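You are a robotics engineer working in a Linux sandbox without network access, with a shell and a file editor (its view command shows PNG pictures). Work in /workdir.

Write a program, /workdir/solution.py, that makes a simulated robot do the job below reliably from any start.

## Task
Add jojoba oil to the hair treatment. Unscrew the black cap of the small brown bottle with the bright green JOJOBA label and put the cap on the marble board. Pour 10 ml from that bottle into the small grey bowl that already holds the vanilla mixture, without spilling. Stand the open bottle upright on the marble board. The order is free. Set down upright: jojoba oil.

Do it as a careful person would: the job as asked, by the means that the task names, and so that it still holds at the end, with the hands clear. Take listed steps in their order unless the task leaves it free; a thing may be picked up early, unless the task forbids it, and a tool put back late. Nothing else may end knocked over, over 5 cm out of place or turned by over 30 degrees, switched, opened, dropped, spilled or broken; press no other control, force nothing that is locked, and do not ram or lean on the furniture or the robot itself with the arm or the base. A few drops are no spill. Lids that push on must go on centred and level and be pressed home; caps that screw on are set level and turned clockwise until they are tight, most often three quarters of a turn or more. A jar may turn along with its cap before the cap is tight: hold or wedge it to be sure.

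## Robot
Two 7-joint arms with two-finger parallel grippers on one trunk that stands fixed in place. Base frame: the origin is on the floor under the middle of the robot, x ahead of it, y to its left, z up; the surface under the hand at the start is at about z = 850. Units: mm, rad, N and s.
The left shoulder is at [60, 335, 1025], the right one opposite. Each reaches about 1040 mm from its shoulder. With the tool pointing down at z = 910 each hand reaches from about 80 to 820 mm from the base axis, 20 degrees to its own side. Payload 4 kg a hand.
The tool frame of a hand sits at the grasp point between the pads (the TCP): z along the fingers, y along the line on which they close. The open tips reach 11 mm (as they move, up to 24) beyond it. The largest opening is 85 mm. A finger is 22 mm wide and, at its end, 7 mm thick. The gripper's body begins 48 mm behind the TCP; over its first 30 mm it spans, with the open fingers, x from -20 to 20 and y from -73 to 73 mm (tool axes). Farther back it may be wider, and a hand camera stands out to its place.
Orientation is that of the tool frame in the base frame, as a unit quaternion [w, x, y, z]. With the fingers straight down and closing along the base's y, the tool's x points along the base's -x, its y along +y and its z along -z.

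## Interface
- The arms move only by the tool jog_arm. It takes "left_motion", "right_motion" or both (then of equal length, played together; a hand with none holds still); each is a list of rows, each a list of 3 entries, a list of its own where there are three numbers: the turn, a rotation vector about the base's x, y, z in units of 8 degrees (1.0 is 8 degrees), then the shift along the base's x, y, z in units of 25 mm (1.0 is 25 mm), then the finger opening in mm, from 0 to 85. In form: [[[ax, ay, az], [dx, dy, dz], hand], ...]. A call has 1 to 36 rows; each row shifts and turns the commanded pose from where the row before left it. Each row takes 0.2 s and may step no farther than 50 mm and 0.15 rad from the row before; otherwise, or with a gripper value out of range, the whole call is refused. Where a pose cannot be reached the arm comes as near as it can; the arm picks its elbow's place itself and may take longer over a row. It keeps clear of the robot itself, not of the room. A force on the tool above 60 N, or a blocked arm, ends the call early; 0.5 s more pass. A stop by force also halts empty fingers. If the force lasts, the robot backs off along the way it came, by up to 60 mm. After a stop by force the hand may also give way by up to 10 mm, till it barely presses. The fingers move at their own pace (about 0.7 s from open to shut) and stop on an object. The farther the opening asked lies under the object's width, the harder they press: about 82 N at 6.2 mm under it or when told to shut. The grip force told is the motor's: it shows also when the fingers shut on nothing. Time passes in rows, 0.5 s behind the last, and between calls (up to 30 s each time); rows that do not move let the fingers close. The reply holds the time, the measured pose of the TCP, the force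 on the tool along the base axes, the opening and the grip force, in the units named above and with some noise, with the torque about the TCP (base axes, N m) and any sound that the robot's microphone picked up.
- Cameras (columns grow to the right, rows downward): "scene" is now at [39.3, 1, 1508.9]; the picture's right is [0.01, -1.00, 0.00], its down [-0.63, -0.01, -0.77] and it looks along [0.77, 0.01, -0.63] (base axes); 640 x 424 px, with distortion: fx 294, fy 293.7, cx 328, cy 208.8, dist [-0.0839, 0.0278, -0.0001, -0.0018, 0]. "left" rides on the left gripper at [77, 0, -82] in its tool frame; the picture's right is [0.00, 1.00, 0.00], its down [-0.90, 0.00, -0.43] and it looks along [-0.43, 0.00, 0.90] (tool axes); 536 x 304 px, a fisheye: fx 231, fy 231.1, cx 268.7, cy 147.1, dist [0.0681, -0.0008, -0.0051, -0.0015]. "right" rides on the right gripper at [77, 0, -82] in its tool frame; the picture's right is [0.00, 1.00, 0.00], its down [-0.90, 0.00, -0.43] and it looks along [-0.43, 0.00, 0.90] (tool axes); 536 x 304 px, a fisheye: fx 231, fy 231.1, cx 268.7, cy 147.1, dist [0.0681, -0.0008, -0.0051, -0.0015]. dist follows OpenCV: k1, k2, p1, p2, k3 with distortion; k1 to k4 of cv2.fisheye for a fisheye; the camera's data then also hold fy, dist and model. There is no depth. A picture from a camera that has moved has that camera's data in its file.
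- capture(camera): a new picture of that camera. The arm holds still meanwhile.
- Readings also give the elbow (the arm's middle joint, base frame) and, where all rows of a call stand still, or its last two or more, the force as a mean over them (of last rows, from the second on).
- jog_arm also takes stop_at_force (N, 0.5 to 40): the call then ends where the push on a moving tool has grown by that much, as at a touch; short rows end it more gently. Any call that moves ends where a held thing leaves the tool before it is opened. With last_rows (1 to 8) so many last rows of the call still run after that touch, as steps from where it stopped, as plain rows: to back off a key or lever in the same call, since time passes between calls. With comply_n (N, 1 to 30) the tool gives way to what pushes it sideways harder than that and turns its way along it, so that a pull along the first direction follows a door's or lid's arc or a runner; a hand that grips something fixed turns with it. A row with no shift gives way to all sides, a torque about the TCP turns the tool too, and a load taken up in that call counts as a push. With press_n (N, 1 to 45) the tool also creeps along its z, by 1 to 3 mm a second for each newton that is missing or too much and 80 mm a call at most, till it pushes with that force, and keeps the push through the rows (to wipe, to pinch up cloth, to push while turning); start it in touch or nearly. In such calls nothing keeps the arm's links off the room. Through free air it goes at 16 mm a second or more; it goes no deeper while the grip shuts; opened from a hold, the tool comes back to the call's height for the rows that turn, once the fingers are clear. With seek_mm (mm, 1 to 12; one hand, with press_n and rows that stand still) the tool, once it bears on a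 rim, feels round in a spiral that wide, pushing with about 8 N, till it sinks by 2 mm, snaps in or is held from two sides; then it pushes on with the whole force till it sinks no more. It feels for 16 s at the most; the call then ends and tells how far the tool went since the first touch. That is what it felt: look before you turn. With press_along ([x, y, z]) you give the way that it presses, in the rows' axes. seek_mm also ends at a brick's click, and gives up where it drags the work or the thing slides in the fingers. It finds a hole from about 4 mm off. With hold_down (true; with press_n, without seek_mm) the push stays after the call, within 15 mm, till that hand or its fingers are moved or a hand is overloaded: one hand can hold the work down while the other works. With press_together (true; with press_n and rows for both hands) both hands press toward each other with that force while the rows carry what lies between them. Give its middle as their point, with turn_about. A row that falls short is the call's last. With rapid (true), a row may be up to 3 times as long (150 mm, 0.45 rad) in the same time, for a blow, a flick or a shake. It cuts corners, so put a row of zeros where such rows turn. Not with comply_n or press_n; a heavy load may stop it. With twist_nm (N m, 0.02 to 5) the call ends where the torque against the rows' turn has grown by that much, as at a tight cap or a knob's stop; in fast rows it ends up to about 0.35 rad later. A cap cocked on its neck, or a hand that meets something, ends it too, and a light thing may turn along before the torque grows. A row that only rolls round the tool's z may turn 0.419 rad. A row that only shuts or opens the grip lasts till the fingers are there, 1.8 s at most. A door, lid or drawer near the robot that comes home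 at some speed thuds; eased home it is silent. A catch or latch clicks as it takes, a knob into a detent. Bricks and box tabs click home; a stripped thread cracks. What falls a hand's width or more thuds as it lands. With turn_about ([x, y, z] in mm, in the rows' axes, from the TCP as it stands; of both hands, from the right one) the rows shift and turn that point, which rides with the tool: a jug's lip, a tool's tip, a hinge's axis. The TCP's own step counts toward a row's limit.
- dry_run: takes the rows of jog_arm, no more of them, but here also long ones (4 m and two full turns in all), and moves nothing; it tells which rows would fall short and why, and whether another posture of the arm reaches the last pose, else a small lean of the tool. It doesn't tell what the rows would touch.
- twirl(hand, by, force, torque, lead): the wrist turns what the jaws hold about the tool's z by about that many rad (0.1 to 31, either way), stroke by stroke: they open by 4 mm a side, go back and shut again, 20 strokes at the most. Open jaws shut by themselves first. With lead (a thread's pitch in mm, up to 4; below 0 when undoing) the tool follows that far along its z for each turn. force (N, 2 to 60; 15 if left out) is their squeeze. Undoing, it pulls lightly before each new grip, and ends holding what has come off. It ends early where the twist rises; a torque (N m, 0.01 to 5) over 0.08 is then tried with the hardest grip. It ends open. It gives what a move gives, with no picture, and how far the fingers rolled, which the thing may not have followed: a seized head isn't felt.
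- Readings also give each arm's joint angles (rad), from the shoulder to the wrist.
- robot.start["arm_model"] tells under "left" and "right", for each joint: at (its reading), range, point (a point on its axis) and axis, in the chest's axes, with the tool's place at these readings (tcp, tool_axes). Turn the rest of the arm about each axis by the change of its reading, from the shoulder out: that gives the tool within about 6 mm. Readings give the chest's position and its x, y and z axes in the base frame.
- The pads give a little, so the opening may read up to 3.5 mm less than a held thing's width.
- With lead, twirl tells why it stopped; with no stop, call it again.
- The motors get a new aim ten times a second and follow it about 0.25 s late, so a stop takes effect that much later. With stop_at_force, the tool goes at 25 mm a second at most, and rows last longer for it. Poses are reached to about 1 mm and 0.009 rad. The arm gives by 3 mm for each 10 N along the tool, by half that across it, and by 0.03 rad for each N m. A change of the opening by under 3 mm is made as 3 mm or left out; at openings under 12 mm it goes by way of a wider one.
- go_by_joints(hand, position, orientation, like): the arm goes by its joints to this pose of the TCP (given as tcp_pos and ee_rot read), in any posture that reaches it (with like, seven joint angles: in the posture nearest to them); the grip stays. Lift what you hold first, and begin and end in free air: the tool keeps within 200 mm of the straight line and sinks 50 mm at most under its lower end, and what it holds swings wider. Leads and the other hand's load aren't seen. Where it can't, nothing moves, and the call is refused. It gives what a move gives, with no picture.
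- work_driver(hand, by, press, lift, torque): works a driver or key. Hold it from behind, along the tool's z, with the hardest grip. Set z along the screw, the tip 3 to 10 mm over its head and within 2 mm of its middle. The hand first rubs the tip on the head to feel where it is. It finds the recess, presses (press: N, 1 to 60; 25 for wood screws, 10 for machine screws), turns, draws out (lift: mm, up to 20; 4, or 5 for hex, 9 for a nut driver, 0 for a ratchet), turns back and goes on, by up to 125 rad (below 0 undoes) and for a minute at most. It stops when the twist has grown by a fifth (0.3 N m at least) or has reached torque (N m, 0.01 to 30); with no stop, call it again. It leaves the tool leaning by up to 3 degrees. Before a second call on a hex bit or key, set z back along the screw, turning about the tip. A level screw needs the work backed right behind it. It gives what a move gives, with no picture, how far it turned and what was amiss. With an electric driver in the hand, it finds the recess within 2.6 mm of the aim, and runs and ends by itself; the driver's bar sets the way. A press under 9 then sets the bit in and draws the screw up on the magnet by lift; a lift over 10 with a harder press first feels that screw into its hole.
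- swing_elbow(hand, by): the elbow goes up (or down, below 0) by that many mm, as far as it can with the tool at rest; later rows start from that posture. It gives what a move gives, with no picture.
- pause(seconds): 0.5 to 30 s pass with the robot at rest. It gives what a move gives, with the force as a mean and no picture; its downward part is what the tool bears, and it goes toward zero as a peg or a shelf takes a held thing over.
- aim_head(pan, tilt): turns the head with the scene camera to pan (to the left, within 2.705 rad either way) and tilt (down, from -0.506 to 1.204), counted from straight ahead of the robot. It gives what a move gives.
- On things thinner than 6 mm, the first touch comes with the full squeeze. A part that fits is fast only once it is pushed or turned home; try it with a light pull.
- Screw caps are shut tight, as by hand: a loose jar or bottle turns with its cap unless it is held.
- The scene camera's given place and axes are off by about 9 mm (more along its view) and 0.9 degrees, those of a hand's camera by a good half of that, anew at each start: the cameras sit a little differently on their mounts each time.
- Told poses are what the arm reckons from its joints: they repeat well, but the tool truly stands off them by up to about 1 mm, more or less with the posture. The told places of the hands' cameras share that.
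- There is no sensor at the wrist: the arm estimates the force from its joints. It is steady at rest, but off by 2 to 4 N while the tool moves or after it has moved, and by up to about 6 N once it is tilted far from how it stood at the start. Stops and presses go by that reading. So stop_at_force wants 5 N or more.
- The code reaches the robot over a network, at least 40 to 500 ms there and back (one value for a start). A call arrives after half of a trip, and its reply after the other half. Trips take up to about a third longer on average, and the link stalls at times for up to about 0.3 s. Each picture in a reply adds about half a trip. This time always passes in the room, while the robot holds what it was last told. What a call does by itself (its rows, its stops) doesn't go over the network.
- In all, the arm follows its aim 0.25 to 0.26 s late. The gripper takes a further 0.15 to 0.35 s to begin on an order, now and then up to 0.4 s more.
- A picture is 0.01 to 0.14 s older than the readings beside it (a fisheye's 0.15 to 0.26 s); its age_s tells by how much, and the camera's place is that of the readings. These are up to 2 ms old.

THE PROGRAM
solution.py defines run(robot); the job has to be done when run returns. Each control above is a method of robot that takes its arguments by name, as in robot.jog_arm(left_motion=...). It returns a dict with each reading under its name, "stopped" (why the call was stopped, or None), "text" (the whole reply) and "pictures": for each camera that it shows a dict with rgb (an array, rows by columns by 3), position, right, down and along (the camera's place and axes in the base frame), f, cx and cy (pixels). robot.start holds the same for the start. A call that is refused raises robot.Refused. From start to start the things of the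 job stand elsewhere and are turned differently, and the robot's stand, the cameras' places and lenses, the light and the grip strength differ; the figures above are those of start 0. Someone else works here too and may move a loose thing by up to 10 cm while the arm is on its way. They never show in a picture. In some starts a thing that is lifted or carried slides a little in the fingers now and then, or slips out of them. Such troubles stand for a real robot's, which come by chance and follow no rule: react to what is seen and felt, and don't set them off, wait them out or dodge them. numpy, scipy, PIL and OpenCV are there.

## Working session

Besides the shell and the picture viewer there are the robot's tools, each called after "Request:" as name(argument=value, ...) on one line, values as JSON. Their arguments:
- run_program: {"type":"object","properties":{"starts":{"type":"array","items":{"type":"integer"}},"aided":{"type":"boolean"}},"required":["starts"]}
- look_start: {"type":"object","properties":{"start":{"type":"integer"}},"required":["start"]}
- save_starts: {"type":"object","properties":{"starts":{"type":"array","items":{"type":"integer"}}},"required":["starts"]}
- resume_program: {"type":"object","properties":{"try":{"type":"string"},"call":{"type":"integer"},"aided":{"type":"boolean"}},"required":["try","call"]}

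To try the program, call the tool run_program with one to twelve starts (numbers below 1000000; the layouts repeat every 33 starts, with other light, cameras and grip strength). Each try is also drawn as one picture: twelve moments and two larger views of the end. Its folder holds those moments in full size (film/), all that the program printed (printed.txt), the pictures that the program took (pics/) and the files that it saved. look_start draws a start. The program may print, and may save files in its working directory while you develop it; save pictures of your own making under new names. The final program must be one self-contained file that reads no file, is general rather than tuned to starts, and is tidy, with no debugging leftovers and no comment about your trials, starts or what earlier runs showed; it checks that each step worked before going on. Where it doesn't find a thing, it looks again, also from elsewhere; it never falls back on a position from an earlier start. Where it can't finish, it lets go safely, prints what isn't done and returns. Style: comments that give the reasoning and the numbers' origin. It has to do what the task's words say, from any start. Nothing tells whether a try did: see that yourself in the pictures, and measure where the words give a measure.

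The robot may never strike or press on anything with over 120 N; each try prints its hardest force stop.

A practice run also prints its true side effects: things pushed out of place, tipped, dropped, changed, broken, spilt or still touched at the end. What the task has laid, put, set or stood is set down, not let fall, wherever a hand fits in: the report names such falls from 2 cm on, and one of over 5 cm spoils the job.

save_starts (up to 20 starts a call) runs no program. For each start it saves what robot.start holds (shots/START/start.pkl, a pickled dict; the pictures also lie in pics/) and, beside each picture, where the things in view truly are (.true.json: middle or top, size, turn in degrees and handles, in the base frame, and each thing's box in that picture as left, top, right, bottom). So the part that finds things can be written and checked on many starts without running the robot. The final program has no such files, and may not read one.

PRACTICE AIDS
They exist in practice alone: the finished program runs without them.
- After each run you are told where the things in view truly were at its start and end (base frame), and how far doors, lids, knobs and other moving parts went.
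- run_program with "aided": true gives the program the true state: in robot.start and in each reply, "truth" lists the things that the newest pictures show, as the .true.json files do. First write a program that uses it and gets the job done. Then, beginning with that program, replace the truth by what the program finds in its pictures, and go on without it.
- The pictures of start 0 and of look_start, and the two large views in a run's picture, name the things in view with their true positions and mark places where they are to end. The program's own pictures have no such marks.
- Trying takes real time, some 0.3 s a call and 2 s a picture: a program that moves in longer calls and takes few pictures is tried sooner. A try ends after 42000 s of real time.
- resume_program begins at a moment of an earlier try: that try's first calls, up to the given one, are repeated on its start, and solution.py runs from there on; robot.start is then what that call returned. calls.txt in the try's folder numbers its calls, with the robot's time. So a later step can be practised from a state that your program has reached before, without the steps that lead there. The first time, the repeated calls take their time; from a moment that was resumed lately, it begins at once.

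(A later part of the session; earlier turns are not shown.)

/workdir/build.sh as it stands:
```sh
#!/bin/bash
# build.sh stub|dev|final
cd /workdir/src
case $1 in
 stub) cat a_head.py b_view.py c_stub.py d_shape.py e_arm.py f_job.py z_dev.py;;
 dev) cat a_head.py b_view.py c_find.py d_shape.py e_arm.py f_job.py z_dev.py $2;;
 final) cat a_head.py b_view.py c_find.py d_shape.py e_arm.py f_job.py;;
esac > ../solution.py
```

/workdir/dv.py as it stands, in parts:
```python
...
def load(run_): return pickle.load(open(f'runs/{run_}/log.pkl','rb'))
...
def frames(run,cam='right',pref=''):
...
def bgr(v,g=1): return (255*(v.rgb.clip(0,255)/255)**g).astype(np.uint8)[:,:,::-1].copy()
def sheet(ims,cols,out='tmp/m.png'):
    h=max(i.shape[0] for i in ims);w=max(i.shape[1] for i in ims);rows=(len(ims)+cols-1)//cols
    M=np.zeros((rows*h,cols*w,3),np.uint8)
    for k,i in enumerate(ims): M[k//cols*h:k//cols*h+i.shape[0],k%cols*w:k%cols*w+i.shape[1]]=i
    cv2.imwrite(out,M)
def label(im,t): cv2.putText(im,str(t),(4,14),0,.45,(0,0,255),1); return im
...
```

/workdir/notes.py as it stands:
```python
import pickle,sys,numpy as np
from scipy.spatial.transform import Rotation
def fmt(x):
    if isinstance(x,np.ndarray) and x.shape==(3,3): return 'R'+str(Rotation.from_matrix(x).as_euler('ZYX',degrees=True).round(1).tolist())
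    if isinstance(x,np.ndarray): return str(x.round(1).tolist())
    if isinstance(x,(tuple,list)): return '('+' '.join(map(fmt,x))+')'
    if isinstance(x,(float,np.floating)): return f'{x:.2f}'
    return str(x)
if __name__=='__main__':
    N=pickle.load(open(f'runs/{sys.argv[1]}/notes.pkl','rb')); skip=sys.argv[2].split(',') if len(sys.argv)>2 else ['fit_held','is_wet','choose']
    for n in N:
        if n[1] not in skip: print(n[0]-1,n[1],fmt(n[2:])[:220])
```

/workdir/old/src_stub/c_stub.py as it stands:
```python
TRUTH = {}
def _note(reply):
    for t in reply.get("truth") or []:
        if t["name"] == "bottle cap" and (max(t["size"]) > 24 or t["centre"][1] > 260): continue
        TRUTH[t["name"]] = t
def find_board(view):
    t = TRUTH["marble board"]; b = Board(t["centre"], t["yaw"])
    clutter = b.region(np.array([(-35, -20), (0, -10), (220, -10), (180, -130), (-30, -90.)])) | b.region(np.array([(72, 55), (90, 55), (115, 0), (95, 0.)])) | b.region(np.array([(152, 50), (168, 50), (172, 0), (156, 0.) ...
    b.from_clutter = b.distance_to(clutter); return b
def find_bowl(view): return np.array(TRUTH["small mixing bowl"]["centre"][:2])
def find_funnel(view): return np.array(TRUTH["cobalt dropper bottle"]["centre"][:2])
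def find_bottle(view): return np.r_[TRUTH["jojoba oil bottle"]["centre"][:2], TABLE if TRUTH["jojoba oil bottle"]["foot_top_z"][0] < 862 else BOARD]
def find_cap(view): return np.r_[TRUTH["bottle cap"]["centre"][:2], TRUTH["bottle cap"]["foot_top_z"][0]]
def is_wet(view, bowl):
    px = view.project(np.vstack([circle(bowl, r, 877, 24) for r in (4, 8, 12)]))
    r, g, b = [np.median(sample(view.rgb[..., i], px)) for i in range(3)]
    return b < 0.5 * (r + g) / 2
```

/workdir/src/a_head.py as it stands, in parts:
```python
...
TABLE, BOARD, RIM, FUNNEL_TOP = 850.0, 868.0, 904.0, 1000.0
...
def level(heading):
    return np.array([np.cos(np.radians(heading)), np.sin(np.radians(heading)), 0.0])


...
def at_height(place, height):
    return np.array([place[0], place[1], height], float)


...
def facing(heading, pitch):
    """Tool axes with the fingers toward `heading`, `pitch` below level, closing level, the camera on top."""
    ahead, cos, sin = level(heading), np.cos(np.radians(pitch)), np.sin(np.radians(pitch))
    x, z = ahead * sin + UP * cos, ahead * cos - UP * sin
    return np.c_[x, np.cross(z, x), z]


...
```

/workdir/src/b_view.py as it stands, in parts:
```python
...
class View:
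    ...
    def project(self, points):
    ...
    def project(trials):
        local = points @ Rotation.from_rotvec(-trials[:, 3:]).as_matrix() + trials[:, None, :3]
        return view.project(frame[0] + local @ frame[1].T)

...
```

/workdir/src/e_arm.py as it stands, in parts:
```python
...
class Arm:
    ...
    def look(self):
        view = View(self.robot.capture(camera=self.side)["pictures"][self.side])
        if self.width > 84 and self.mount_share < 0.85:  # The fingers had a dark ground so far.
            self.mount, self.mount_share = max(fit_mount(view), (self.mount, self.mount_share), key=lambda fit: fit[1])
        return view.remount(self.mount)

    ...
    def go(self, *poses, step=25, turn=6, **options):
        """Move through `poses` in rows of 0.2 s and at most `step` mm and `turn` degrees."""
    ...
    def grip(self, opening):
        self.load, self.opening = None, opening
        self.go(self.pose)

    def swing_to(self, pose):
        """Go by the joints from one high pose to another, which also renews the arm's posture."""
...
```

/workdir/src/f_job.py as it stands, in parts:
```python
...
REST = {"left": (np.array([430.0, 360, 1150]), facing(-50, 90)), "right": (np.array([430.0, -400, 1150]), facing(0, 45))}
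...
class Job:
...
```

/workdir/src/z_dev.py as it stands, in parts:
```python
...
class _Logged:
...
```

Request:
run_program(starts=[47,48,49,50,51,52,53,54,55,56])

```text
start 47: the program ran to its end; ended at 232 s after 91 calls; force stops 0; side effects: jojoba oil/cap tipped; picture: runs/014_start47/film.png
truly, at the start (base frame, mm): jojoba oil bottle middle [600.0, 80.0, 891.0], turned -90.0 degrees; marble board middle [956.0, -97.0, 859.0], turned -79.0 degrees; small mixing bowl middle [905.0, -111.0, 886.0], turned -79.0 degrees; bottle cap middle [600.0, 80.0, 928.0], turned -90.0 degrees
truly, at the end (base frame, mm): jojoba oil bottle middle [1013.0, 9.0, 909.0], turned -80.0 degrees; marble board middle [956.0, -97.0, 859.0], turned -78.0 degrees; small mixing bowl middle [905.0, -111.0, 886.0], turned -78.0 degrees; bottle cap middle [912.0, 32.0, 875.0], turned 166.0 degrees; funnel middle [887.0, -219.0, 963.0], turned -89.0 degrees; bottle cap middle [775.0, 340.0, 940.0], turned -72.0 degrees; cobalt dropper bottle middle [887.0, -214.0, 907.0], turned -78.0 degrees; vanilla extract bottle middle [775.0, 340.0, 897.0], turned -72.0 degrees; tablespoon measure middle [978.0, -199.0, 871.0], turned 38.0 degrees; bottle cap middle [1050.0, 280.0, 928.0], turned -90.0 degrees; bottle cap middle [830.0, 430.0, 925.0], turned -78.0 degrees; lavender oil bottle middle [1050.0, 280.0, 892.0], turned -90.0 degrees; right bulb wall of the blue bottle middle [940.0, -272.0, 884.0], slid to -0.0 (shut 0.0, open 4.0); dropper middle [987.0, -257.0, 876.0], turned -70.0 degrees; left table drawer middle [608.0, 250.0, 751.0], slid to 0.0 (shut 0.0, open 320.0); rosemary oil bottle middle [830.0, 430.0, 889.0], turned -78.0 degrees
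truly, parts that move: left bulb wall of the serum bottle slides from 0 (shut) to 4 (open) mm: -0 at the start, -0 to -0 on the way, -0 at the end; left table drawer slides from 0 (shut) to 320 (open) mm: 0 at the start, 0 to 0 on the way, 0 at the end; right bulb wall of the blue bottle slides from 0 (shut) to 4 (open) mm: -0 at the start, -0 to -0 on the way, -0 at the end; left bulb wall of the blue bottle slides from 0 (shut) to 4 (open) mm: -0 at the start, -0 to -0 on the way, -0 at the end
The puddle shows 8.8 ml of oil.
All is done.
oil [0.0, 8.8] end 88.6 regrips 3 dry 0 refused 0

start 48: the program ran to its end; ended at 213 s after 94 calls; force stops 0; side effects: none; picture: runs/014_start48/film.png
truly, at the start (base frame, mm): jojoba oil bottle middle [600.0, 30.0, 891.0], turned -90.0 degrees; marble board middle [637.0, -171.0, 859.0], turned -7.0 degrees; small mixing bowl middle [636.0, -224.0, 886.0], turned -7.0 degrees; funnel middle [732.0, -275.0, 963.0], turned -17.0 degrees; bottle cap middle [600.0, 30.0, 928.0], turned -90.0 degrees; cobalt dropper bottle middle [727.0, -273.0, 907.0], turned -7.0 degrees; tablespoon measure middle [742.0, -182.0, 871.0], turned 110.0 degrees
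truly, at the end (base frame, mm): jojoba oil bottle middle [549.0, -130.0, 909.0], turned -66.0 degrees; marble board middle [637.0, -171.0, 859.0], turned -7.0 degrees; small mixing bowl middle [636.0, -224.0, 886.0], turned -7.0 degrees; bottle cap middle [591.0, -76.0, 875.0], turned -41.0 degrees; bottle cap middle [775.0, 290.0, 940.0], turned -72.0 degrees; left bulb wall of the serum bottle middle [741.0, 563.0, 948.0], slid to -0.0 (shut 0.0, open 4.0); right bulb wall of the serum bottle middle [739.0, 567.0, 948.0], slid to -0.0 (shut 0.0, open 4.0); vanilla extract bottle middle [775.0, 290.0, 897.0], turned -72.0 degrees; bottle cap middle [795.0, 465.0, 925.0], turned -65.0 degrees; dropper middle [740.0, 565.0, 898.0], turned -70.0 degrees
truly, parts that move: left bulb wall of the serum bottle slides from 0 (shut) to 4 (open) mm: -0 at the start, -0 to -0 on the way, -0 at the end; right bulb wall of the serum bottle slides from 0 (shut) to 4 (open) mm: -0 at the start, -0 to -0 on the way, -0 at the end; right bulb wall of the blue bottle slides from 0 (shut) to 4 (open) mm: -0 at the start, -0 to -0 on the way, -0 at the end; left table drawer slides from 0 (shut) to 320 (open) mm: 0 at the start, 0 to 0 on the way, 0 at the end; right table drawer slides from 0 (shut) to 320 (open) mm: 0 at the start, 0 to 0 on the way, 0 at the end; left bulb wall of the blue bottle slides from 0 (shut) to 4 (open) mm: -0 at the start, -0 to -0 on the way, -0 at the end
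The puddle shows 10.6 ml of oil.
All is done.
oil [0.4, 10.6] end 90.2 regrips 1 dry 0 refused 0

start 49: the program ran to its end; ended at 221 s after 93 calls; force stops 0; side effects: none; picture: runs/014_start49/film.png
truly, at the start (base frame, mm): jojoba oil bottle middle [550.0, 80.0, 891.0], turned -90.0 degrees; marble board middle [807.0, -111.0, 859.0], turned -87.0 degrees; small mixing bowl middle [754.0, -118.0, 886.0], turned -87.0 degrees; bottle cap middle [550.0, 80.0, 928.0], turned -90.0 degrees; bottle cap middle [725.0, 340.0, 940.0], turned -72.0 degrees; left table drawer middle [559.0, 250.0, 751.0], slid to 0.0 (shut 0.0, open 320.0); vanilla extract bottle middle [725.0, 340.0, 897.0], turned -72.0 degrees; funnel middle [721.0, -222.0, 963.0], turned -97.0 degrees
truly, at the end (base frame, mm): jojoba oil bottle middle [895.0, -24.0, 909.0], turned -98.0 degrees; marble board middle [807.0, -111.0, 859.0], turned -87.0 degrees; small mixing bowl middle [754.0, -118.0, 886.0], turned -87.0 degrees; bottle cap middle [785.0, -14.0, 875.0], turned -26.0 degrees; funnel middle [721.0, -222.0, 963.0], turned -97.0 degrees; cobalt dropper bottle middle [721.0, -216.0, 907.0], turned -87.0 degrees; bottle cap middle [725.0, 340.0, 940.0], turned -72.0 degrees; tablespoon measure middle [814.0, -215.0, 871.0], turned 30.0 degrees; right bulb wall of the blue bottle middle [765.0, -282.0, 884.0], slid to -0.0 (shut 0.0, open 4.0); vanilla extract bottle middle [725.0, 340.0, 897.0], turned -72.0 degrees; dropper middle [814.0, -274.0, 876.0], turned -78.0 degrees; left bulb wall of the serum bottle middle [691.0, 612.0, 948.0], slid to -0.0 (shut 0.0, open 4.0); bottle cap middle [745.0, 515.0, 925.0], turned -65.0 degrees; bottle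 cap middle [780.0, 430.0, 925.0], turned -78.0 degrees; left table drawer middle [559.0, 250.0, 751.0], slid to 0.0 (shut 0.0, open 320.0); dropper middle [690.0, 615.0, 898.0], turned -70.0 degrees
truly, parts that move: left table drawer slides from 0 (shut) to 320 (open) mm: 0 at the start, 0 to 0 on the way, 0 at the end; left bulb wall of the serum bottle slides from 0 (shut) to 4 (open) mm: -0 at the start, -0 to -0 on the way, -0 at the end; right bulb wall of the blue bottle slides from 0 (shut) to 4 (open) mm: -0 at the start, -0 to -0 on the way, -0 at the end; right bulb wall of the serum bottle slides from 0 (shut) to 4 (open) mm: -0 at the start, -0 to -0 on the way, -0 at the end; left bulb wall of the blue bottle slides from 0 (shut) to 4 (open) mm: -0 at the start, -0 to -0 on the way, -0 at the end
The puddle shows 10.6 ml of oil.
All is done.
oil [0.0, 10.6] end 89.6 regrips 0 dry 0 refused 0

start 50: the program ran to its end; ended at 227 s after 92 calls; force stops 0; side effects: none; picture: runs/014_start50/film.png
truly, at the start (base frame, mm): jojoba oil bottle middle [500.0, 80.0, 891.0], turned -90.0 degrees; marble board middle [877.0, -8.0, 859.0], turned -88.0 degrees; small mixing bowl middle [824.0, -14.0, 886.0], turned -88.0 degrees; bottle cap middle [500.0, 80.0, 928.0], turned -90.0 degrees; bottle cap middle [675.0, 340.0, 940.0], turned -72.0 degrees; funnel middle [790.0, -118.0, 963.0], turned -98.0 degrees; vanilla extract bottle middle [675.0, 340.0, 897.0], turned -72.0 degrees; cobalt dropper bottle middle [790.0, -112.0, 907.0], turned -88.0 degrees; left table drawer middle [509.0, 250.0, 751.0], slid to 0.0 (shut 0.0, open 320.0)
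truly, at the end (base frame, mm): jojoba oil bottle middle [960.0, 88.0, 909.0], turned -98.0 degrees; marble board middle [877.0, -8.0, 859.0], turned -88.0 degrees; small mixing bowl middle [824.0, -14.0, 886.0], turned -88.0 degrees; funnel middle [790.0, -118.0, 963.0], turned -98.0 degrees; bottle cap middle [867.0, 99.0, 875.0], turned -16.0 degrees; bottle cap middle [675.0, 340.0, 940.0], turned -72.0 degrees; cobalt dropper bottle middle [790.0, -112.0, 907.0], turned -88.0 degrees; vanilla extract bottle middle [675.0, 340.0, 897.0], turned -72.0 degrees; bottle cap middle [950.0, 280.0, 928.0], turned -90.0 degrees; tablespoon measure middle [883.0, -112.0, 871.0], turned 29.0 degrees; lavender oil bottle middle [950.0, 280.0, 892.0], turned -90.0 degrees; bottle cap middle [730.0, 430.0, 925.0], turned -78.0 degrees; bottle cap middle [695.0, 515.0, 925.0], turned -65.0 degrees; right bulb wall of the blue bottle middle [833.0, -178.0, 884.0], slid to -0.0 (shut 0.0, open 4.0); left bulb wall of the serum bottle middle [641.0, 612.0, 948.0], slid to -0.0 (shut 0.0, open 4.0); rosemary oil bottle middle [730.0, 430.0, 889.0], turned -78.0 degrees
truly, parts that move: left table drawer slides from 0 (shut) to 320 (open) mm: 0 at the start, 0 to 0 on the way, 0 at the end; left bulb wall of the serum bottle slides from 0 (shut) to 4 (open) mm: -0 at the start, -0 to -0 on the way, -0 at the end; right bulb wall of the blue bottle slides from 0 (shut) to 4 (open) mm: -0 at the start, -0 to -0 on the way, -0 at the end; right bulb wall of the serum bottle slides from 0 (shut) to 4 (open) mm: -0 at the start, -0 to -0 on the way, -0 at the end; left bulb wall of the blue bottle slides from 0 (shut) to 4 (open) mm: -0 at the start, -0 to -0 on the way, -0 at the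 end
The puddle shows 10.8 ml of oil.
All is done.
oil [0.4, 10.8] end 89.2 regrips 1 dry 0 refused 0

start 51: the program ran to its end; ended at 292 s after 135 calls; force stops 0; side effects: jojoba oil/cap tipped; picture: runs/014_start51/film.png
truly, at the start (base frame, mm): jojoba oil bottle middle [550.0, 80.0, 891.0], turned -90.0 degrees; marble board middle [687.0, -234.0, 859.0], turned 7.0 degrees; small mixing bowl middle [698.0, -286.0, 886.0], turned 7.0 degrees; bottle cap middle [550.0, 80.0, 928.0], turned -90.0 degrees
truly, at the end (base frame, mm): jojoba oil bottle middle [605.0, -217.0, 909.0], turned -89.0 degrees; marble board middle [687.0, -234.0, 859.0], turned 7.0 degrees; small mixing bowl middle [698.0, -286.0, 886.0], turned 7.0 degrees; bottle cap middle [725.0, 340.0, 940.0], turned -72.0 degrees; bottle cap middle [541.0, 182.0, 857.0], turned 119.0 degrees; vanilla extract bottle middle [725.0, 340.0, 897.0], turned -72.0 degrees; left bulb wall of the serum bottle middle [691.0, 612.0, 948.0], slid to -0.0 (shut 0.0, open 4.0); bottle cap middle [745.0, 515.0, 925.0], turned -65.0 degrees; funnel middle [804.0, -312.0, 963.0], turned -3.0 degrees; teaspoon measure middle [708.0, -535.0, 852.0], turned -8.0 degrees; bottle cap middle [780.0, 430.0, 925.0], turned -78.0 degrees; right table drawer middle [558.0, -450.0, 751.0], slid to 0.0 (shut 0.0, open 320.0); left table drawer middle [559.0, 250.0, 751.0], slid to 0.0 (shut 0.0, open 320.0); dropper middle [690.0, 615.0, 898.0], turned -70.0 degrees; half-teaspoon measure middle [704.0, -587.0, 852.0], turned -2.0 degrees; peppermint oil bottle middle [745.0, 515.0, 889.0], turned -65.0 degrees
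truly, parts that move: left bulb wall of the serum bottle slides from 0 (shut) to 4 (open) mm: -0 at the start, -0 to -0 on the way, -0 at the end; left table drawer slides from 0 (shut) to 320 (open) mm: 0 at the start, 0 to 0 on the way, 0 at the end; right bulb wall of the serum bottle slides from 0 (shut) to 4 (open) mm: -0 at the start, -0 to -0 on the way, -0 at the end; right bulb wall of the blue bottle slides from 0 (shut) to 4 (open) mm: -0 at the start, -0 to -0 on the way, -0 at the end; right table drawer slides from 0 (shut) to 320 (open) mm: 0 at the start, 0 to 0 on the way, 0 at the end; left bulb wall of the blue bottle slides from 0 (shut) to 4 (open) mm: -0 at the start, -0 to -0 on the way, -0 at the end
put_cap: what the left hand held has slipped out
put_cap: the left hand's load came to rest 13 mm off the surface
put_cap: the left hand's load came to rest 15 mm off the surface
put_cap: the left hand's load came to rest 15 mm off the surface
put_cap: the left hand's load came to rest 12 mm off the surface
The puddle shows 8.6 ml of oil.
Not done, or not seen to be: put the cap on the board.
oil [0.4, 8.6] end 89.2 regrips 2 dry 0 refused 0

start 52: the program ran to its end; ended at 260 s after 94 calls; force stops 0; side effects: none; picture: runs/014_start52/film.png
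truly, at the start (base frame, mm): jojoba oil bottle middle [550.0, 30.0, 891.0], turned -90.0 degrees; marble board middle [716.0, -215.0, 859.0], turned 9.0 degrees; small mixing bowl middle [728.0, -267.0, 886.0], turned 9.0 degrees; bottle cap middle [550.0, 30.0, 928.0], turned -90.0 degrees
truly, at the end (base frame, mm): jojoba oil bottle middle [628.0, -234.0, 909.0], turned -88.0 degrees; marble board middle [716.0, -215.0, 859.0], turned 9.0 degrees; small mixing bowl middle [728.0, -267.0, 886.0], turned 9.0 degrees; bottle cap middle [649.0, -124.0, 875.0], turned -43.0 degrees; bottle cap middle [725.0, 290.0, 940.0], turned -72.0 degrees; left bulb wall of the serum bottle middle [691.0, 563.0, 948.0], slid to -0.0 (shut 0.0, open 4.0); bottle cap middle [745.0, 465.0, 925.0], turned -65.0 degrees; vanilla extract bottle middle [725.0, 290.0, 897.0], turned -72.0 degrees; dropper middle [690.0, 565.0, 898.0], turned -70.0 degrees; bottle cap middle [780.0, 380.0, 925.0], turned -78.0 degrees; hair oil bottle middle [690.0, 565.0, 889.0], turned -70.0 degrees; peppermint oil bottle middle [745.0, 465.0, 889.0], turned -65.0 degrees; rosemary oil bottle middle [780.0, 380.0, 889.0], turned -78.0 degrees; left table drawer middle [558.0, 200.0, 751.0], slid to 0.0 (shut 0.0, open 320.0)
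truly, parts that move: left bulb wall of the serum bottle slides from 0 (shut) to 4 (open) mm: -0 at the start, -0 to -0 on the way, -0 at the end; left table drawer slides from 0 (shut) to 320 (open) mm: 0 at the start, 0 to 0 on the way, 0 at the end; right bulb wall of the serum bottle slides from 0 (shut) to 4 (open) mm: -0 at the start, -0 to -0 on the way, -0 at the end; right bulb wall of the blue bottle slides from 0 (shut) to 4 (open) mm: -0 at the start, -0 to -0 on the way, -0 at the end; right table drawer slides from 0 (shut) to 320 (open) mm: 0 at the start, 0 to 0 on the way, 0 at the end; left bulb wall of the blue bottle slides from 0 (shut) to 4 (open) mm: -0 at the start, -0 to -0 on the way, -0 at the end
The puddle shows 11.2 ml of oil.
All is done.
oil [0.2, 11.2] end 90.4 regrips 2 dry 0 refused 0

start 53: the program ran to its end; ended at 222 s after 95 calls; force stops 0; side effects: none; picture: runs/014_start53/film.png
truly, at the start (base frame, mm): jojoba oil bottle middle [500.0, 80.0, 891.0], turned -90.0 degrees; marble board middle [773.0, -99.0, 859.0], turned 93.0 degrees; small mixing bowl middle [826.0, -92.0, 886.0], turned 93.0 degrees; bottle cap middle [500.0, 80.0, 928.0], turned -90.0 degrees; bottle cap middle [675.0, 340.0, 940.0], turned -72.0 degrees; vanilla extract bottle middle [675.0, 340.0, 897.0], turned -72.0 degrees; left table drawer middle [509.0, 250.0, 751.0], slid to 0.0 (shut 0.0, open 320.0); bottle cap middle [730.0, 430.0, 925.0], turned -78.0 degrees
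truly, at the end (base frame, mm): jojoba oil bottle middle [746.0, -178.0, 909.0], turned -93.0 degrees; marble board middle [773.0, -99.0, 859.0], turned 93.0 degrees; small mixing bowl middle [826.0, -92.0, 886.0], turned 93.0 degrees; bottle cap middle [675.0, 340.0, 940.0], turned -72.0 degrees; bottle cap middle [696.0, -108.0, 875.0], turned -47.0 degrees; vanilla extract bottle middle [675.0, 340.0, 897.0], turned -72.0 degrees; bottle cap middle [695.0, 515.0, 925.0], turned -65.0 degrees; bottle cap middle [730.0, 430.0, 925.0], turned -78.0 degrees; teaspoon measure middle [658.0, -535.0, 852.0], turned -8.0 degrees; left bulb wall of the serum bottle middle [641.0, 612.0, 948.0], slid to -0.0 (shut 0.0, open 4.0); right table drawer middle [508.0, -450.0, 751.0], slid to 0.0 (shut 0.0, open 320.0); peppermint oil bottle middle [695.0, 515.0, 889.0], turned -65.0 degrees; rosemary oil bottle middle [730.0, 430.0, 889.0], turned -78.0 degrees; dropper middle [640.0, 615.0, 898.0], turned -70.0 degrees; half-teaspoon measure middle [654.0, -587.0, 852.0], turned -2.0 degrees; left table drawer middle [509.0, 250.0, 751.0], slid to 0.0 (shut 0.0, open 320.0)
truly, parts that move: left table drawer slides from 0 (shut) to 320 (open) mm: 0 at the start, 0 to 0 on the way, 0 at the end; left bulb wall of the serum bottle slides from 0 (shut) to 4 (open) mm: -0 at the start, -0 to -0 on the way, -0 at the end; right bulb wall of the serum bottle slides from 0 (shut) to 4 (open) mm: -0 at the start, -0 to -0 on the way, -0 at the end; right bulb wall of the blue bottle slides from 0 (shut) to 4 (open) mm: -0 at the start, -0 to -0 on the way, -0 at the end; right table drawer slides from 0 (shut) to 320 (open) mm: 0 at the start, 0 to 0 on the way, 0 at the end; left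 bulb wall of the blue bottle slides from 0 (shut) to 4 (open) mm: -0 at the start, -0 to -0 on the way, -0 at the end
The puddle shows 9.0 ml of oil.
All is done.
oil [0.0, 9.0] end 89.6 regrips 2 dry 0 refused 0

start 54: the program ran to its end; ended at 220 s after 93 calls; force stops 0; side effects: none; picture: runs/014_start54/film.png
truly, at the start (base frame, mm): jojoba oil bottle middle [500.0, 30.0, 891.0], turned -90.0 degrees; marble board middle [709.0, -222.0, 859.0], turned 89.0 degrees; small mixing bowl middle [763.0, -218.0, 886.0], turned 89.0 degrees; bottle cap middle [500.0, 30.0, 928.0], turned -90.0 degrees; bottle cap middle [675.0, 290.0, 940.0], turned -72.0 degrees; vanilla extract bottle middle [675.0, 290.0, 897.0], turned -72.0 degrees; left table drawer middle [508.0, 200.0, 751.0], slid to 0.0 (shut 0.0, open 320.0); bottle cap middle [730.0, 380.0, 925.0], turned -78.0 degrees; rosemary oil bottle middle [730.0, 380.0, 889.0], turned -78.0 degrees; bottle cap middle [695.0, 465.0, 925.0], turned -65.0 degrees; dropper middle [714.0, -58.0, 876.0], turned 98.0 degrees
truly, at the end (base frame, mm): jojoba oil bottle middle [682.0, -299.0, 909.0], turned -99.0 degrees; marble board middle [709.0, -222.0, 859.0], turned 89.0 degrees; small mixing bowl middle [763.0, -218.0, 886.0], turned 89.0 degrees; bottle cap middle [640.0, -227.0, 875.0], turned -48.0 degrees; bottle cap middle [675.0, 290.0, 940.0], turned -72.0 degrees; tablespoon measure middle [710.0, -117.0, 871.0], turned -154.0 degrees; bottle cap middle [695.0, 465.0, 925.0], turned -65.0 degrees; vanilla extract bottle middle [675.0, 290.0, 897.0], turned -72.0 degrees; funnel middle [803.0, -117.0, 963.0], turned 79.0 degrees; bottle cap middle [730.0,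 380.0, 925.0], turned -78.0 degrees; dropper middle [714.0, -58.0, 876.0], turned 98.0 degrees; peppermint oil bottle middle [695.0, 465.0, 889.0], turned -65.0 degrees; right bulb wall of the blue bottle middle [764.0, -54.0, 884.0], slid to -0.0 (shut 0.0, open 4.0); left bulb wall of the blue bottle middle [763.0, -49.0, 884.0], slid to -0.0 (shut 0.0, open 4.0); rosemary oil bottle middle [730.0, 380.0, 889.0], turned -78.0 degrees; cobalt dropper bottle middle [802.0, -122.0, 907.0], turned 89.0 degrees
truly, parts that move: left table drawer slides from 0 (shut) to 320 (open) mm: 0 at the start, 0 to 0 on the way, 0 at the end; left bulb wall of the serum bottle slides from 0 (shut) to 4 (open) mm: -0 at the start, -0 to -0 on the way, -0 at the end; right bulb wall of the serum bottle slides from 0 (shut) to 4 (open) mm: -0 at the start, -0 to -0 on the way, -0 at the end; right bulb wall of the blue bottle slides from 0 (shut) to 4 (open) mm: -0 at the start, -0 to -0 on the way, -0 at the end; left bulb wall of the blue bottle slides from 0 (shut) to 4 (open) mm: -0 at the start, -0 to -0 on the way, -0 at the end; right table drawer slides from 0 (shut) to 320 (open) mm: 0 at the start, 0 to 0 on the way, 0 at the end
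The puddle shows 8.6 ml of oil.
All is done.
oil [0.0, 8.6] end 89.6 regrips 2 dry 0 refused 0

start 55: the program ran to its end; ended at 215 s after 91 calls; force stops 0; side effects: none; picture: runs/014_start55/film.png
truly, at the start (base frame, mm): jojoba oil bottle middle [500.0, 130.0, 891.0], turned -90.0 degrees; marble board middle [730.0, 33.0, 859.0], turned 79.0 degrees; small mixing bowl middle [783.0, 26.0, 886.0], turned 79.0 degrees; bottle cap middle [500.0, 130.0, 928.0], turned -90.0 degrees
truly, at the end (base frame, mm): jojoba oil bottle middle [691.0, -41.0, 909.0], turned -83.0 degrees; marble board middle [730.0, 33.0, 859.0], turned 79.0 degrees; small mixing bowl middle [783.0, 26.0, 886.0], turned 79.0 degrees; bottle cap middle [645.0, 30.0, 875.0], turned -54.0 degrees; bottle cap middle [675.0, 390.0, 940.0], turned -72.0 degrees; vanilla extract bottle middle [675.0, 390.0, 897.0], turned -72.0 degrees; bottle cap middle [730.0, 480.0, 925.0], turned -78.0 degrees; bottle cap middle [695.0, 565.0, 925.0], turned -65.0 degrees; left table drawer middle [509.0, 300.0, 751.0], slid to 0.0 (shut 0.0, open 320.0); tablespoon measure middle [749.0, 136.0, 871.0], turned -165.0 degrees; rosemary oil bottle middle [730.0, 480.0, 889.0], turned -78.0 degrees; left bulb wall of the serum bottle middle [641.0, 662.0, 948.0], slid to -0.0 (shut 0.0, open 4.0); peppermint oil bottle middle [695.0, 565.0, 889.0], turned -65.0 degrees; funnel middle [841.0, 119.0, 963.0], turned 69.0 degrees; dropper middle [640.0, 665.0, 898.0], turned -70.0 degrees
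truly, parts that move: left table drawer slides from 0 (shut) to 320 (open) mm: 0 at the start, 0 to 0 on the way, 0 at the end; left bulb wall of the serum bottle slides from 0 (shut) to 4 (open) mm: -0 at the start, -0 to -0 on the way, -0 at the end; right bulb wall of the blue bottle slides from 0 (shut) to 4 (open) mm: -0 at the start, -0 to -0 on the way, -0 at the end; right bulb wall of the serum bottle slides from 0 (shut) to 4 (open) mm: -0 at the start, -0 to -0 on the way, -0 at the end; left bulb wall of the blue bottle slides from 0 (shut) to 4 (open) mm: -0 at the start, -0 to -0 on the way, -0 at the end
The puddle shows 9.6 ml of oil.
All is done.
oil [0.0, 9.6] end 88.6 regrips 2 dry 0 refused 0

start 56: the program ran to its end; ended at 249 s after 93 calls; force stops 0; side effects: none; picture: runs/014_start56/film.png
truly, at the start (base frame, mm): jojoba oil bottle middle [550.0, 80.0, 891.0], turned -90.0 degrees; marble board middle [746.0, -85.0, 859.0], turned -90.0 degrees; small mixing bowl middle [693.0, -89.0, 886.0], turned -90.0 degrees; bottle cap middle [550.0, 80.0, 928.0], turned -90.0 degrees; funnel middle [653.0, -191.0, 963.0], turned -100.0 degrees; cobalt dropper bottle middle [654.0, -186.0, 907.0], turned -90.0 degrees
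truly, at the end (base frame, mm): jojoba oil bottle middle [846.0, -16.0, 909.0], turned -111.0 degrees; marble board middle [746.0, -85.0, 859.0], turned -90.0 degrees; small mixing bowl middle [693.0, -89.0, 886.0], turned -90.0 degrees; funnel middle [653.0, -191.0, 963.0], turned -100.0 degrees; bottle cap middle [737.0, 26.0, 875.0], turned -34.0 degrees; cobalt dropper bottle middle [654.0, -186.0, 907.0], turned -90.0 degrees; tablespoon measure middle [747.0, -190.0, 871.0], turned 26.0 degrees; bottle cap middle [725.0, 340.0, 940.0], turned -72.0 degrees; right bulb wall of the blue bottle middle [694.0, -253.0, 884.0], slid to -0.0 (shut 0.0, open 4.0); left bulb wall of the blue bottle middle [695.0, -259.0, 884.0], slid to -0.0 (shut 0.0, open 4.0); dropper middle [743.0, -249.0, 876.0], turned -81.0 degrees; vanilla extract bottle middle [725.0, 340.0, 897.0], turned -72.0 degrees; left bulb wall of the serum bottle middle [691.0, 613.0, 948.0], slid to -0.0 (shut 0.0, open 4.0); bottle cap middle [745.0, 515.0, 925.0], turned -65.0 degrees; bottle cap middle [780.0, 430.0, 925.0], turned -78.0 degrees; left table drawer middle [558.0, 250.0, 751.0], slid to 0.0 (shut 0.0, open 320.0)
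truly, parts that move: left bulb wall of the serum bottle slides from 0 (shut) to 4 (open) mm: -0 at the start, -0 to -0 on the way, -0 at the end; left table drawer slides from 0 (shut) to 320 (open) mm: 0 at the start, 0 to 0 on the way, 0 at the end; right bulb wall of the blue bottle slides from 0 (shut) to 4 (open) mm: -0 at the start, -0 to -0 on the way, -0 at the end; right bulb wall of the serum bottle slides from 0 (shut) to 4 (open) mm: -0 at the start, -0 to -0 on the way, -0 at the end; left bulb wall of the blue bottle slides from 0 (shut) to 4 (open) mm: -0 at the start, -0 to -0 on the way, -0 at the end
The puddle shows 10.4 ml of oil.
All is done.
oil [0.0, 10.4] end 89.6 regrips 0 dry 0 refused 0
```

```bash
cd /workdir; cat > calls.py <<'EOF'
import pickle,sys,numpy as np
from scipy.spatial.transform import Rotation
L=pickle.load(open(f'runs/{sys.argv[1]}/log.pkl','rb')); a,b=int(sys.argv[2]),int(sys.argv[3])
for i,(n,t,k,r) in enumerate(L):
    if not a<=i<=b: continue
    if n in('capture','dry_run'): print(i,n[:3],t,k.get('camera','')); continue
    h='left' if 'left_motion' in k or k.get('hand')=='left' else 'right'
    w,x,y,z=r[h+'_ee_rot']; R=Rotation.from_quat([x,y,z,w]).as_matrix(); d=R[:,0]+R[:,2]
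    print(i,n[:3],t,h[0],r[h+'_tcp_pos'],f"h{np.degrees(np.arctan2(d[1],d[0])):.0f} p{np.degrees(np.arcsin(-R[2,2])):.0f} w{r[h+'_gripper_width']} F{r[h+'_wrist_force']}",(r['stopped'] or '')[:60])
EOF
python calls.py 014_start51 31 43; echo; python calls.py 014_start51 96 135 | cut -c1-170; python notes.py 014_start51 | grep -i "cap\|grip"; echo; python calls.py 014_start47 33 43;  python notes.py 014_start47 | grep -i "cap\|grip"
```

```text
31 twi unscrew l [549.9, 80.8, 954.8] h60 p90 w22.8 F[0.5, -0.1, 0.1] it has come off its thread and is still held
32 jog unscrew l [549.4, 80.8, 990.0] h60 p90 w22.8 F[0.6, 0.7, 0.5] 
33 jog unscrew l [549.6, 80.8, 990.0] h-40 p90 w22.8 F[-0.6, 1.1, 1.3] 
34 dry put_cap>choose 
35 jog put_cap l [611.1, -116.9, 943.3] h-40 p81 w16.8 F[0.5, 1.3, 1.4] stopped in row 12 (left hand): the held thing left the tool;
36 jog withdraw l [611.1, -117.1, 943.2] h-40 p81 w50.0 F[0.6, 1.4, 1.9] 
37 jog withdraw>rise l [610.3, -115.9, 1003.8] h-40 p81 w50.0 F[0.1, 1.5, 1.2] 
38 jog withdraw>rise l [567.1, -80.7, 1109.0] h-40 p81 w50.0 F[0.1, 1.1, 0.1] 
39 jog withdraw>rise l [567.1, -80.7, 1109.3] h-40 p81 w84.8 F[0.3, 1.3, 0.7] 
40 cap withdraw left
41 go_ withdraw l [430.0, 360.1, 1150.0] h-50 p90 w84.8 F[-1.0, -0.4, 2.1] 
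42 cap pour>watch_bottle right
43 dry pour>choose 

96 dry take_cap>choose 
97 jog take_cap l [757.7, -217.3, 993.7] h-38 p50 w84.8 F[-0.2, 2.9, 1.6] 
98 cap take_cap left
99 jog take_cap l [754.2, -218.1, 930.8] h-38 p50 w50.0 F[-0.3, 2.5, 1.9] 
100 jog take_cap l [754.3, -219.1, 899.1] h-38 p50 w50.0 F[-0.5, 4.0, 6.1] 
101 jog take_cap l [754.6, -219.2, 901.6] h-38 p50 w21.6 F[-0.3, 4.0, 7.3] 
102 jog take_cap l [753.6, -217.7, 928.6] h-39 p51 w21.6 F[0.0, 3.3, 0.6] 
103 dry put_cap>choose 
104 jog put_cap l [688.2, -152.6, 935.2] h-38 p70 w21.6 F[0.9, 1.7, 0.0] 
105 jog put_cap>touch_down l [689.0, -152.0, 910.1] h-38 p70 w21.6 F[1.2, 2.4, 2.6] 
106 jog put_cap>touch_down l [688.8, -152.2, 908.4] h-38 p70 w21.6 F[1.3, 2.4, 3.6] stopped in row 8 (left hand): the force on the tool changed 
107 jog put_cap>touch_down l [688.6, -152.1, 908.4] h-38 p70 w21.6 F[1.3, 2.5, 3.4] stopped in row 7 (left hand): the force on the tool changed 
108 go_ withdraw r [430.1, -399.7, 1150.0] h0 p45 w85.2 F[-0.3, 0.3, 0.5] 
109 dry put_cap>choose 
110 jog put_cap l [619.2, -138.8, 934.6] h-71 p80 w21.6 F[1.7, 0.9, 1.3] 
111 jog put_cap>touch_down l [619.5, -137.4, 909.9] h-70 p80 w21.6 F[0.4, 1.8, 4.3] 
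112 jog put_cap>touch_down l [619.6, -137.4, 909.9] h-70 p80 w21.6 F[0.6, 1.4, 3.5] stopped in row 6 (left hand): the force on the tool changed 
113 jog put_cap>touch_down l [619.5, -137.3, 909.9] h-70 p80 w21.6 F[0.5, 1.6, 3.1] stopped in row 6 (left hand): the force on the tool changed 
114 go_ withdraw r [430.1, -399.7, 1150.0] h0 p45 w85.2 F[0.1, 0.5, 0.7] 
115 dry put_cap>choose 
116 jog put_cap l [573.8, -168.2, 934.7] h-45 p80 w21.6 F[-0.4, 0.1, 1.6] 
117 jog put_cap>touch_down l [572.7, -168.5, 909.9] h-45 p80 w21.6 F[-0.5, 1.4, 6.7] 
118 jog put_cap>touch_down l [572.5, -168.3, 909.9] h-44 p80 w21.6 F[-0.7, 1.7, 3.8] stopped in row 7 (left hand): the force on the tool changed 
119 jog put_cap>touch_down l [572.4, -168.3, 909.9] h-45 p80 w21.6 F[-0.5, 1.7, 3.9] stopped in row 6 (left hand): the force on the tool changed 
120 go_ withdraw r [430.1, -399.7, 1150.0] h0 p45 w85.2 F[0.3, 0.0, -0.1] 
121 dry put_cap>choose 
122 jog put_cap l [725.8, -182.6, 935.4] h-38 p62 w21.6 F[0.3, 3.1, 1.5] 
123 jog put_cap>touch_down l [726.5, -182.0, 908.9] h-38 p62 w21.6 F[0.9, 1.4, 2.2] 
124 jog put_cap>touch_down l [725.4, -181.6, 906.8] h-38 p62 w21.6 F[0.9, 1.8, 3.0] stopped in row 10 (left hand): the force on the tool changed
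125 jog put_cap>touch_down l [726.1, -182.1, 906.9] h-38 p62 w21.6 F[0.8, 1.8, 2.5] stopped in row 7 (left hand): the force on the tool changed 
126 go_ withdraw r [430.1, -399.8, 1150.0] h0 p45 w85.2 F[0.1, 0.3, 0.6] 
127 jog set_aside l [551.9, 169.7, 904.4] h-50 p90 w21.6 F[-0.7, -0.2, 1.0] 
128 jog withdraw l [551.6, 169.5, 892.6] h-50 p90 w21.2 F[-1.1, 0.9, 1.7] stopped in row 9 (left hand): the force on the tool changed 
129 jog withdraw l [551.5, 169.4, 892.6] h-50 p90 w21.2 F[-1.2, 0.9, 1.8] stopped in row 3 (left hand): the force on the tool changed 
130 jog withdraw l [551.5, 169.4, 892.5] h-50 p90 w50.0 F[-1.2, 0.6, 1.6] 
131 jog withdraw>rise l [551.8, 169.6, 953.1] h-50 p90 w50.0 F[0.8, 0.9, -0.1] 
132 jog withdraw>rise l [551.9, 169.8, 1109.3] h-50 p90 w50.0 F[-0.5, -0.4, 1.6] 
133 jog withdraw>rise l [551.9, 169.7, 1109.9] h-50 p90 w84.8 F[-1.0, 0.1, 1.9] 
134 cap withdraw left
135 go_ withdraw l [429.7, 359.8, 1150.5] h-50 p90 w85.2 F[-1.2, 0.4, 1.6] 
16 note_grip (([-6.4, -0.2, 37.8] R[0.5, -69.7, 179.6]))
40 find_cap (None)
42 is_capped (False)
68 note_grip (([-6.8, -0.6, 40.2] R[0.2, -70.6, 179.8]))
82 note_grip (([-6.3, -0.0, 37.5] R[0.2, -69.5, 179.9]))
94 find_cap ([769.7, -227.5, 868.0])
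98 find_cap ([766.6, -228.5, 868.0])
134 find_cap ([542.9, 179.7, 850.0])

33 jog unscrew l [599.6, 79.9, 989.4] h-42 p90 w22.9 F[0.4, -0.5, -1.4] 
34 dry put_cap>choose 
35 jog put_cap l [932.7, 28.5, 933.7] h-19 p46 w22.6 F[-0.9, 1.7, -1.5] 
36 jog put_cap>touch_down l [933.7, 30.4, 908.3] h-20 p46 w22.6 F[-0.9, 1.8, -3.8] 
37 jog put_cap>touch_down l [933.2, 28.1, 892.7] h-19 p46 w22.6 F[-1.2, 1.3, -0.9] stopped in row 22 (left hand): the force on the tool changed
38 jog put_cap l [933.3, 28.2, 892.6] h-19 p46 w50.0 F[-1.0, 1.0, -1.7] 
39 jog put_cap>withdraw>rise l [930.7, 28.8, 953.0] h-19 p46 w50.0 F[-2.6, -0.1, -2.2] 
40 jog put_cap>withdraw>rise l [880.9, 46.6, 1109.2] h-19 p46 w50.0 F[0.2, 0.2, -2.0] 
41 jog put_cap>withdraw>rise l [881.0, 46.8, 1109.4] h-19 p46 w85.1 F[0.3, 0.1, -2.0] 
42 cap put_cap>withdraw left
43 go_ put_cap>withdraw l [429.6, 359.9, 1149.6] h-50 pnan w85.1 F[3.0, -0.8, -2.5] 
16 note_grip (([-5.1, -0.4, 36.0] R[-0.1, -70.0, 179.8]))
42 find_cap ([914.2, 33.1, 868.0])
48 note_grip (([-5.2, 0.9, 34.0] R[0.3, -69.2, 179.3]))
78 note_grip (([-5.7, -0.2, 36.1] R[0.5, -71.0, 179.1]))
80 note_grip (([-4.9, 1.1, 34.4] R[0.2, -69.8, 179.4]))/workdir/calls.py:9: RuntimeWarning: invalid value encountered in arcsin
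  print(i,n[:3],t,h[0],r[h+'_tcp_pos'],f"h{np.degrees(np.arctan2(d[1],d[0])):.0f} p{np.degrees(np.arcsin(-R[2,2])):.0f} w{r[h+'_gripper_width']} F{r[h+'_wrist_force']}",(r['stopped'] or '')[:60])
```

```bash
cd /workdir; cat > t42.py <<'EOF'
from dv import *
ims=[]
def crop(r,cam,i,p,half=30,g=.55):
    v=[v for v in frames(r,cam) if v.i==i][0]; u=v.project(np.array(p,float)).astype(int); o=(u-half).clip(0)
    im=cv2.resize(bgr(v,g)[o[1]:o[1]+2*half,o[0]:o[0]+2*half],(300,300),interpolation=cv2.INTER_CUBIC); ims.append(label(im,f'{r[4:]} {cam} {i}'))
print([(v.i,v.tag) for v in frames('014_start51')[-4:]],[(v.i,v.tag) for v in frames('014_start47')[-2:]])
crop('014_start47','left',42,(912,32,875)); crop('014_start47','right',91,(912,32,875),20); crop('014_start51','left',98,(767,-228,879),50); crop('014_start51','left',134,(541,182,857))
crop('014_start51','right',94,(767,-228,879)); crop('014_start49','left',42,(785,-14,875)); crop('014_start48','left',42,(591,-76,875)); crop('014_start50','left',42,(867,99,875))
sheet(ims,4)
EOF
python t42.py
```

```text
[(82, 'put_bottle>watch_bottle'), (90, 'locate_bottle>view_of'), (92, 'locate_cap>view_of'), (94, 'locate_cap>view_of')] [(83, 'put_bottle>watch_bottle'), (91, 'locate_bottle>view_of')]
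```

View /workdir/tmp/m.png

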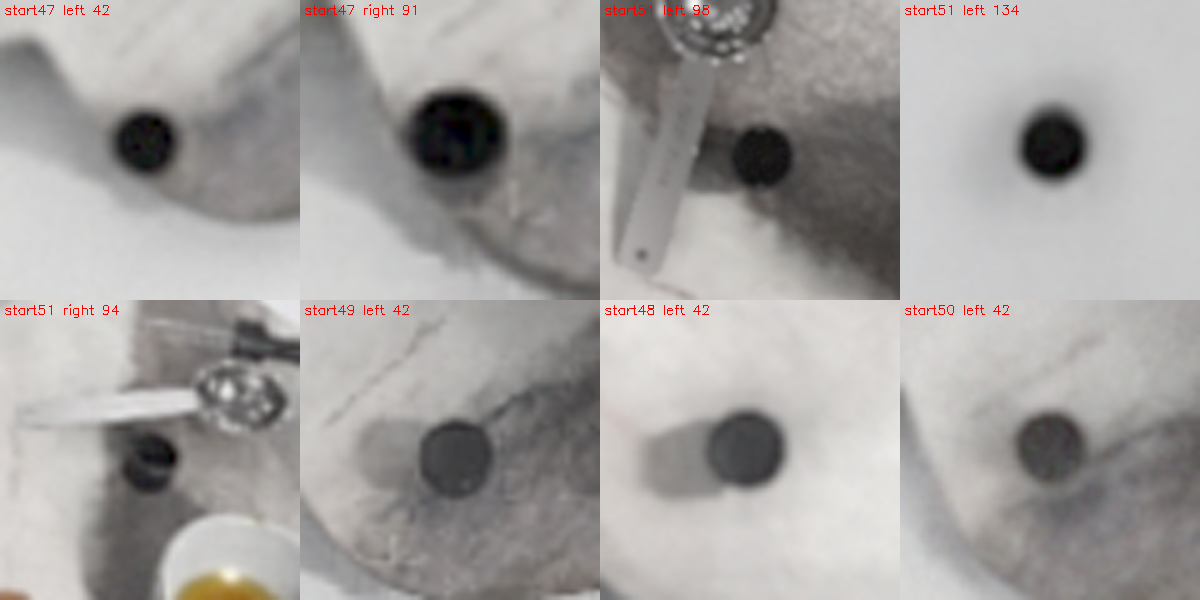

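```bash
cd /workdir; python calls.py 014_start49 88 93 2>/dev/null; cat > src/x_drop.py <<'EOF'

def resumed(robot):
    global _R
    _R = r = _Logged(robot)
    r.start = dict(robot.start); r.start["pictures"] = {h: robot.capture(camera=h)["pictures"][h] for h in ("left", "right")}
    r.log[0] = ("start", "", {}, r.start)
    return r, Job(r)
def true_cap(r):
    for n, t, k, rep in r.log[::-1]:
        c = [x for x in rep.get("truth") or [] if x["name"] == "bottle cap" and x["centre"][2] < 900]
        if c: return c[0]
def run(robot):
    r, j = resumed(robot); rng = np.random.default_rng(1); left = j.left
    try:
        j.right.swing_to(REST["right"])
        c = np.array([785., -14, 875]); home = np.array([550., 80, TABLE])
        for k in range(16):
            left.opening = 85; left.go((at_height(c, 1080), facing(-40, 90)), step=40)
            left.look(); t = true_cap(r); c = np.array(t["centre"]); base = TABLE if c[2] < 866 else BOARD
            for pose in ((at_height(c, base + 125) - 40 * level(-40), facing(-40, 90)), (at_height(c, base + 125), facing(-40, 62)), (at_height(c, base + 125), facing(-40, 90))):
                left.go(pose, step=40); left.look()
            print(k, t["centre"], t["size"], t["tilt"], t["yaw"])
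            h = -40
            left.opening = 50; left.go((at_height(c, base + 60), facing(h, 90))); left.go((at_height(c, base + 26), facing(h, 90)), step=8); left.grip(10)
            left.go((at_height(c, 980), facing(h, 90)))
            height, lean = rng.uniform(30, 100), rng.uniform(0, 25) if k % 2 else rng.uniform(25, 45)
            a = home + [rng.uniform(-20, 20), 0, 25 + height]; left.go((a + [0, 70, 0], facing(-40, 90 - lean)))
            left.opening = 40; left.go((a + [0, -30, 0], facing(-40, 90 - lean)), step=20); print("  drop", round(height), round(lean), "width", left.width)
            robot.pause(seconds=2); c = a
    except Exception: print(_tb.format_exc()[-600:])
    finally: _pickle.dump(r.log, open("log.pkl", "wb"))
EOF
./build.sh dev x_drop.py
```

```text
88 jog put_bottle r [888.9, -23.7, 904.8] h6 p20 w60.0 F[0.9, -1.6, 2.1] 
89 jog put_bottle>rise r [888.9, -22.1, 965.1] h6 p20 w60.0 F[0.7, 0.6, 1.0] 
90 jog put_bottle>rise r [888.4, -25.4, 1109.9] h6 p20 w60.0 F[3.7, 0.8, 0.1] 
91 jog put_bottle>rise r [888.9, -25.2, 1109.0] h6 p20 w84.8 F[2.9, 1.1, 0.4] 
92 go_ locate_bottle>view_of r [650.5, 15.7, 1107.8] h-9 p44 w84.8 F[2.1, 0.7, 0.6] 
93 cap locate_bottle>view_of right
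```

Request:
resume_program(try="014_start49", call=92, aided=true)

```text
start 49: the program ran to its end; ended at 231 s after 4 calls; force stops 0; side effects: none; picture: runs/015_start49/film.png
truly, at the start (base frame, mm): jojoba oil bottle middle [550.0, 80.0, 891.0], turned -90.0 degrees; marble board middle [807.0, -111.0, 859.0], turned -87.0 degrees; small mixing bowl middle [754.0, -118.0, 886.0], turned -87.0 degrees; bottle cap middle [550.0, 80.0, 928.0], turned -90.0 degrees; bottle cap middle [725.0, 340.0, 940.0], turned -72.0 degrees; left table drawer middle [559.0, 250.0, 751.0], slid to 0.0 (shut 0.0, open 320.0); vanilla extract bottle middle [725.0, 340.0, 897.0], turned -72.0 degrees; funnel middle [721.0, -222.0, 963.0], turned -97.0 degrees
truly, at the end (base frame, mm): jojoba oil bottle middle [895.0, -24.0, 909.0], turned -98.0 degrees; marble board middle [807.0, -111.0, 859.0], turned -87.0 degrees; small mixing bowl middle [754.0, -118.0, 886.0], turned -87.0 degrees; bottle cap middle [725.0, 340.0, 940.0], turned -72.0 degrees; bottle cap middle [785.0, -14.0, 875.0], turned -26.0 degrees; vanilla extract bottle middle [725.0, 340.0, 897.0], turned -72.0 degrees; bottle cap middle [780.0, 430.0, 925.0], turned -78.0 degrees; funnel middle [721.0, -222.0, 963.0], turned -97.0 degrees; left table drawer middle [559.0, 250.0, 751.0], slid to 0.0 (shut 0.0, open 320.0); rosemary oil bottle middle [780.0, 430.0, 889.0], turned -78.0 degrees; cobalt dropper bottle middle [721.0, -216.0, 907.0], turned -87.0 degrees; teaspoon measure middle [708.0, -535.0, 852.0], turned -8.0 degrees; bottle cap middle [1000.0, 280.0, 928.0], turned -90.0 degrees; right table drawer middle [558.0, -450.0, 751.0], slid to 0.0 (shut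 0.0, open 320.0); bottle cap middle [745.0, 515.0, 925.0], turned -65.0 degrees; half-teaspoon measure middle [704.0, -587.0, 852.0], turned -2.0 degrees
truly, parts that move: left table drawer slides from 0 (shut) to 320 (open) mm: 0 at the start, 0 to 0 on the way, 0 at the end; left bulb wall of the serum bottle slides from 0 (shut) to 4 (open) mm: -0 at the start, -0 to -0 on the way, -0 at the end; right bulb wall of the blue bottle slides from 0 (shut) to 4 (open) mm: -0 at the start, -0 to -0 on the way, -0 at the end; right bulb wall of the serum bottle slides from 0 (shut) to 4 (open) mm: -0 at the start, -0 to -0 on the way, -0 at the end; right table drawer slides from 0 (shut) to 320 (open) mm: 0 at the start, 0 to 0 on the way, 0 at the end
Traceback (most recent call last):
  File "solution.py", line 1174, in run
    left.opening = 85; left.go((at_height(c, 1080), facing(-40, 90)), step=40)
                       ~~~~~~~^^^^^^^^^^^^^^^^^^^^^^^^^^^^^^^^^^^^^^^^^^^^^^^^
  File "solution.py", line 629, in go
    raise Trouble(f"the {self.side} arm {stopped}")
<run_path>.Trouble: the left arm out of reach
```

```bash
cd /workdir; python calls.py 014_start55 89 91 2>/dev/null; sed -i 's/c = np.array(\[785., -14, 875\]); home = np.array(\[550., 80, TABLE\])/c = np.array([645., 30, 875]); home = np.array([500., 130, TABLE])/' src/x_drop.py; ./build.sh dev x_drop.py
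```

```text
89 jog put_bottle>rise r [690.1, -41.2, 1109.1] h25 p20 w85.1 F[-6.5, 3.5, -0.6] 
90 go_ locate_bottle>view_of r [448.9, -20.4, 1107.8] h-5 p44 w85.1 F[-2.0, 4.6, 0.1] 
91 cap locate_bottle>view_of right
```

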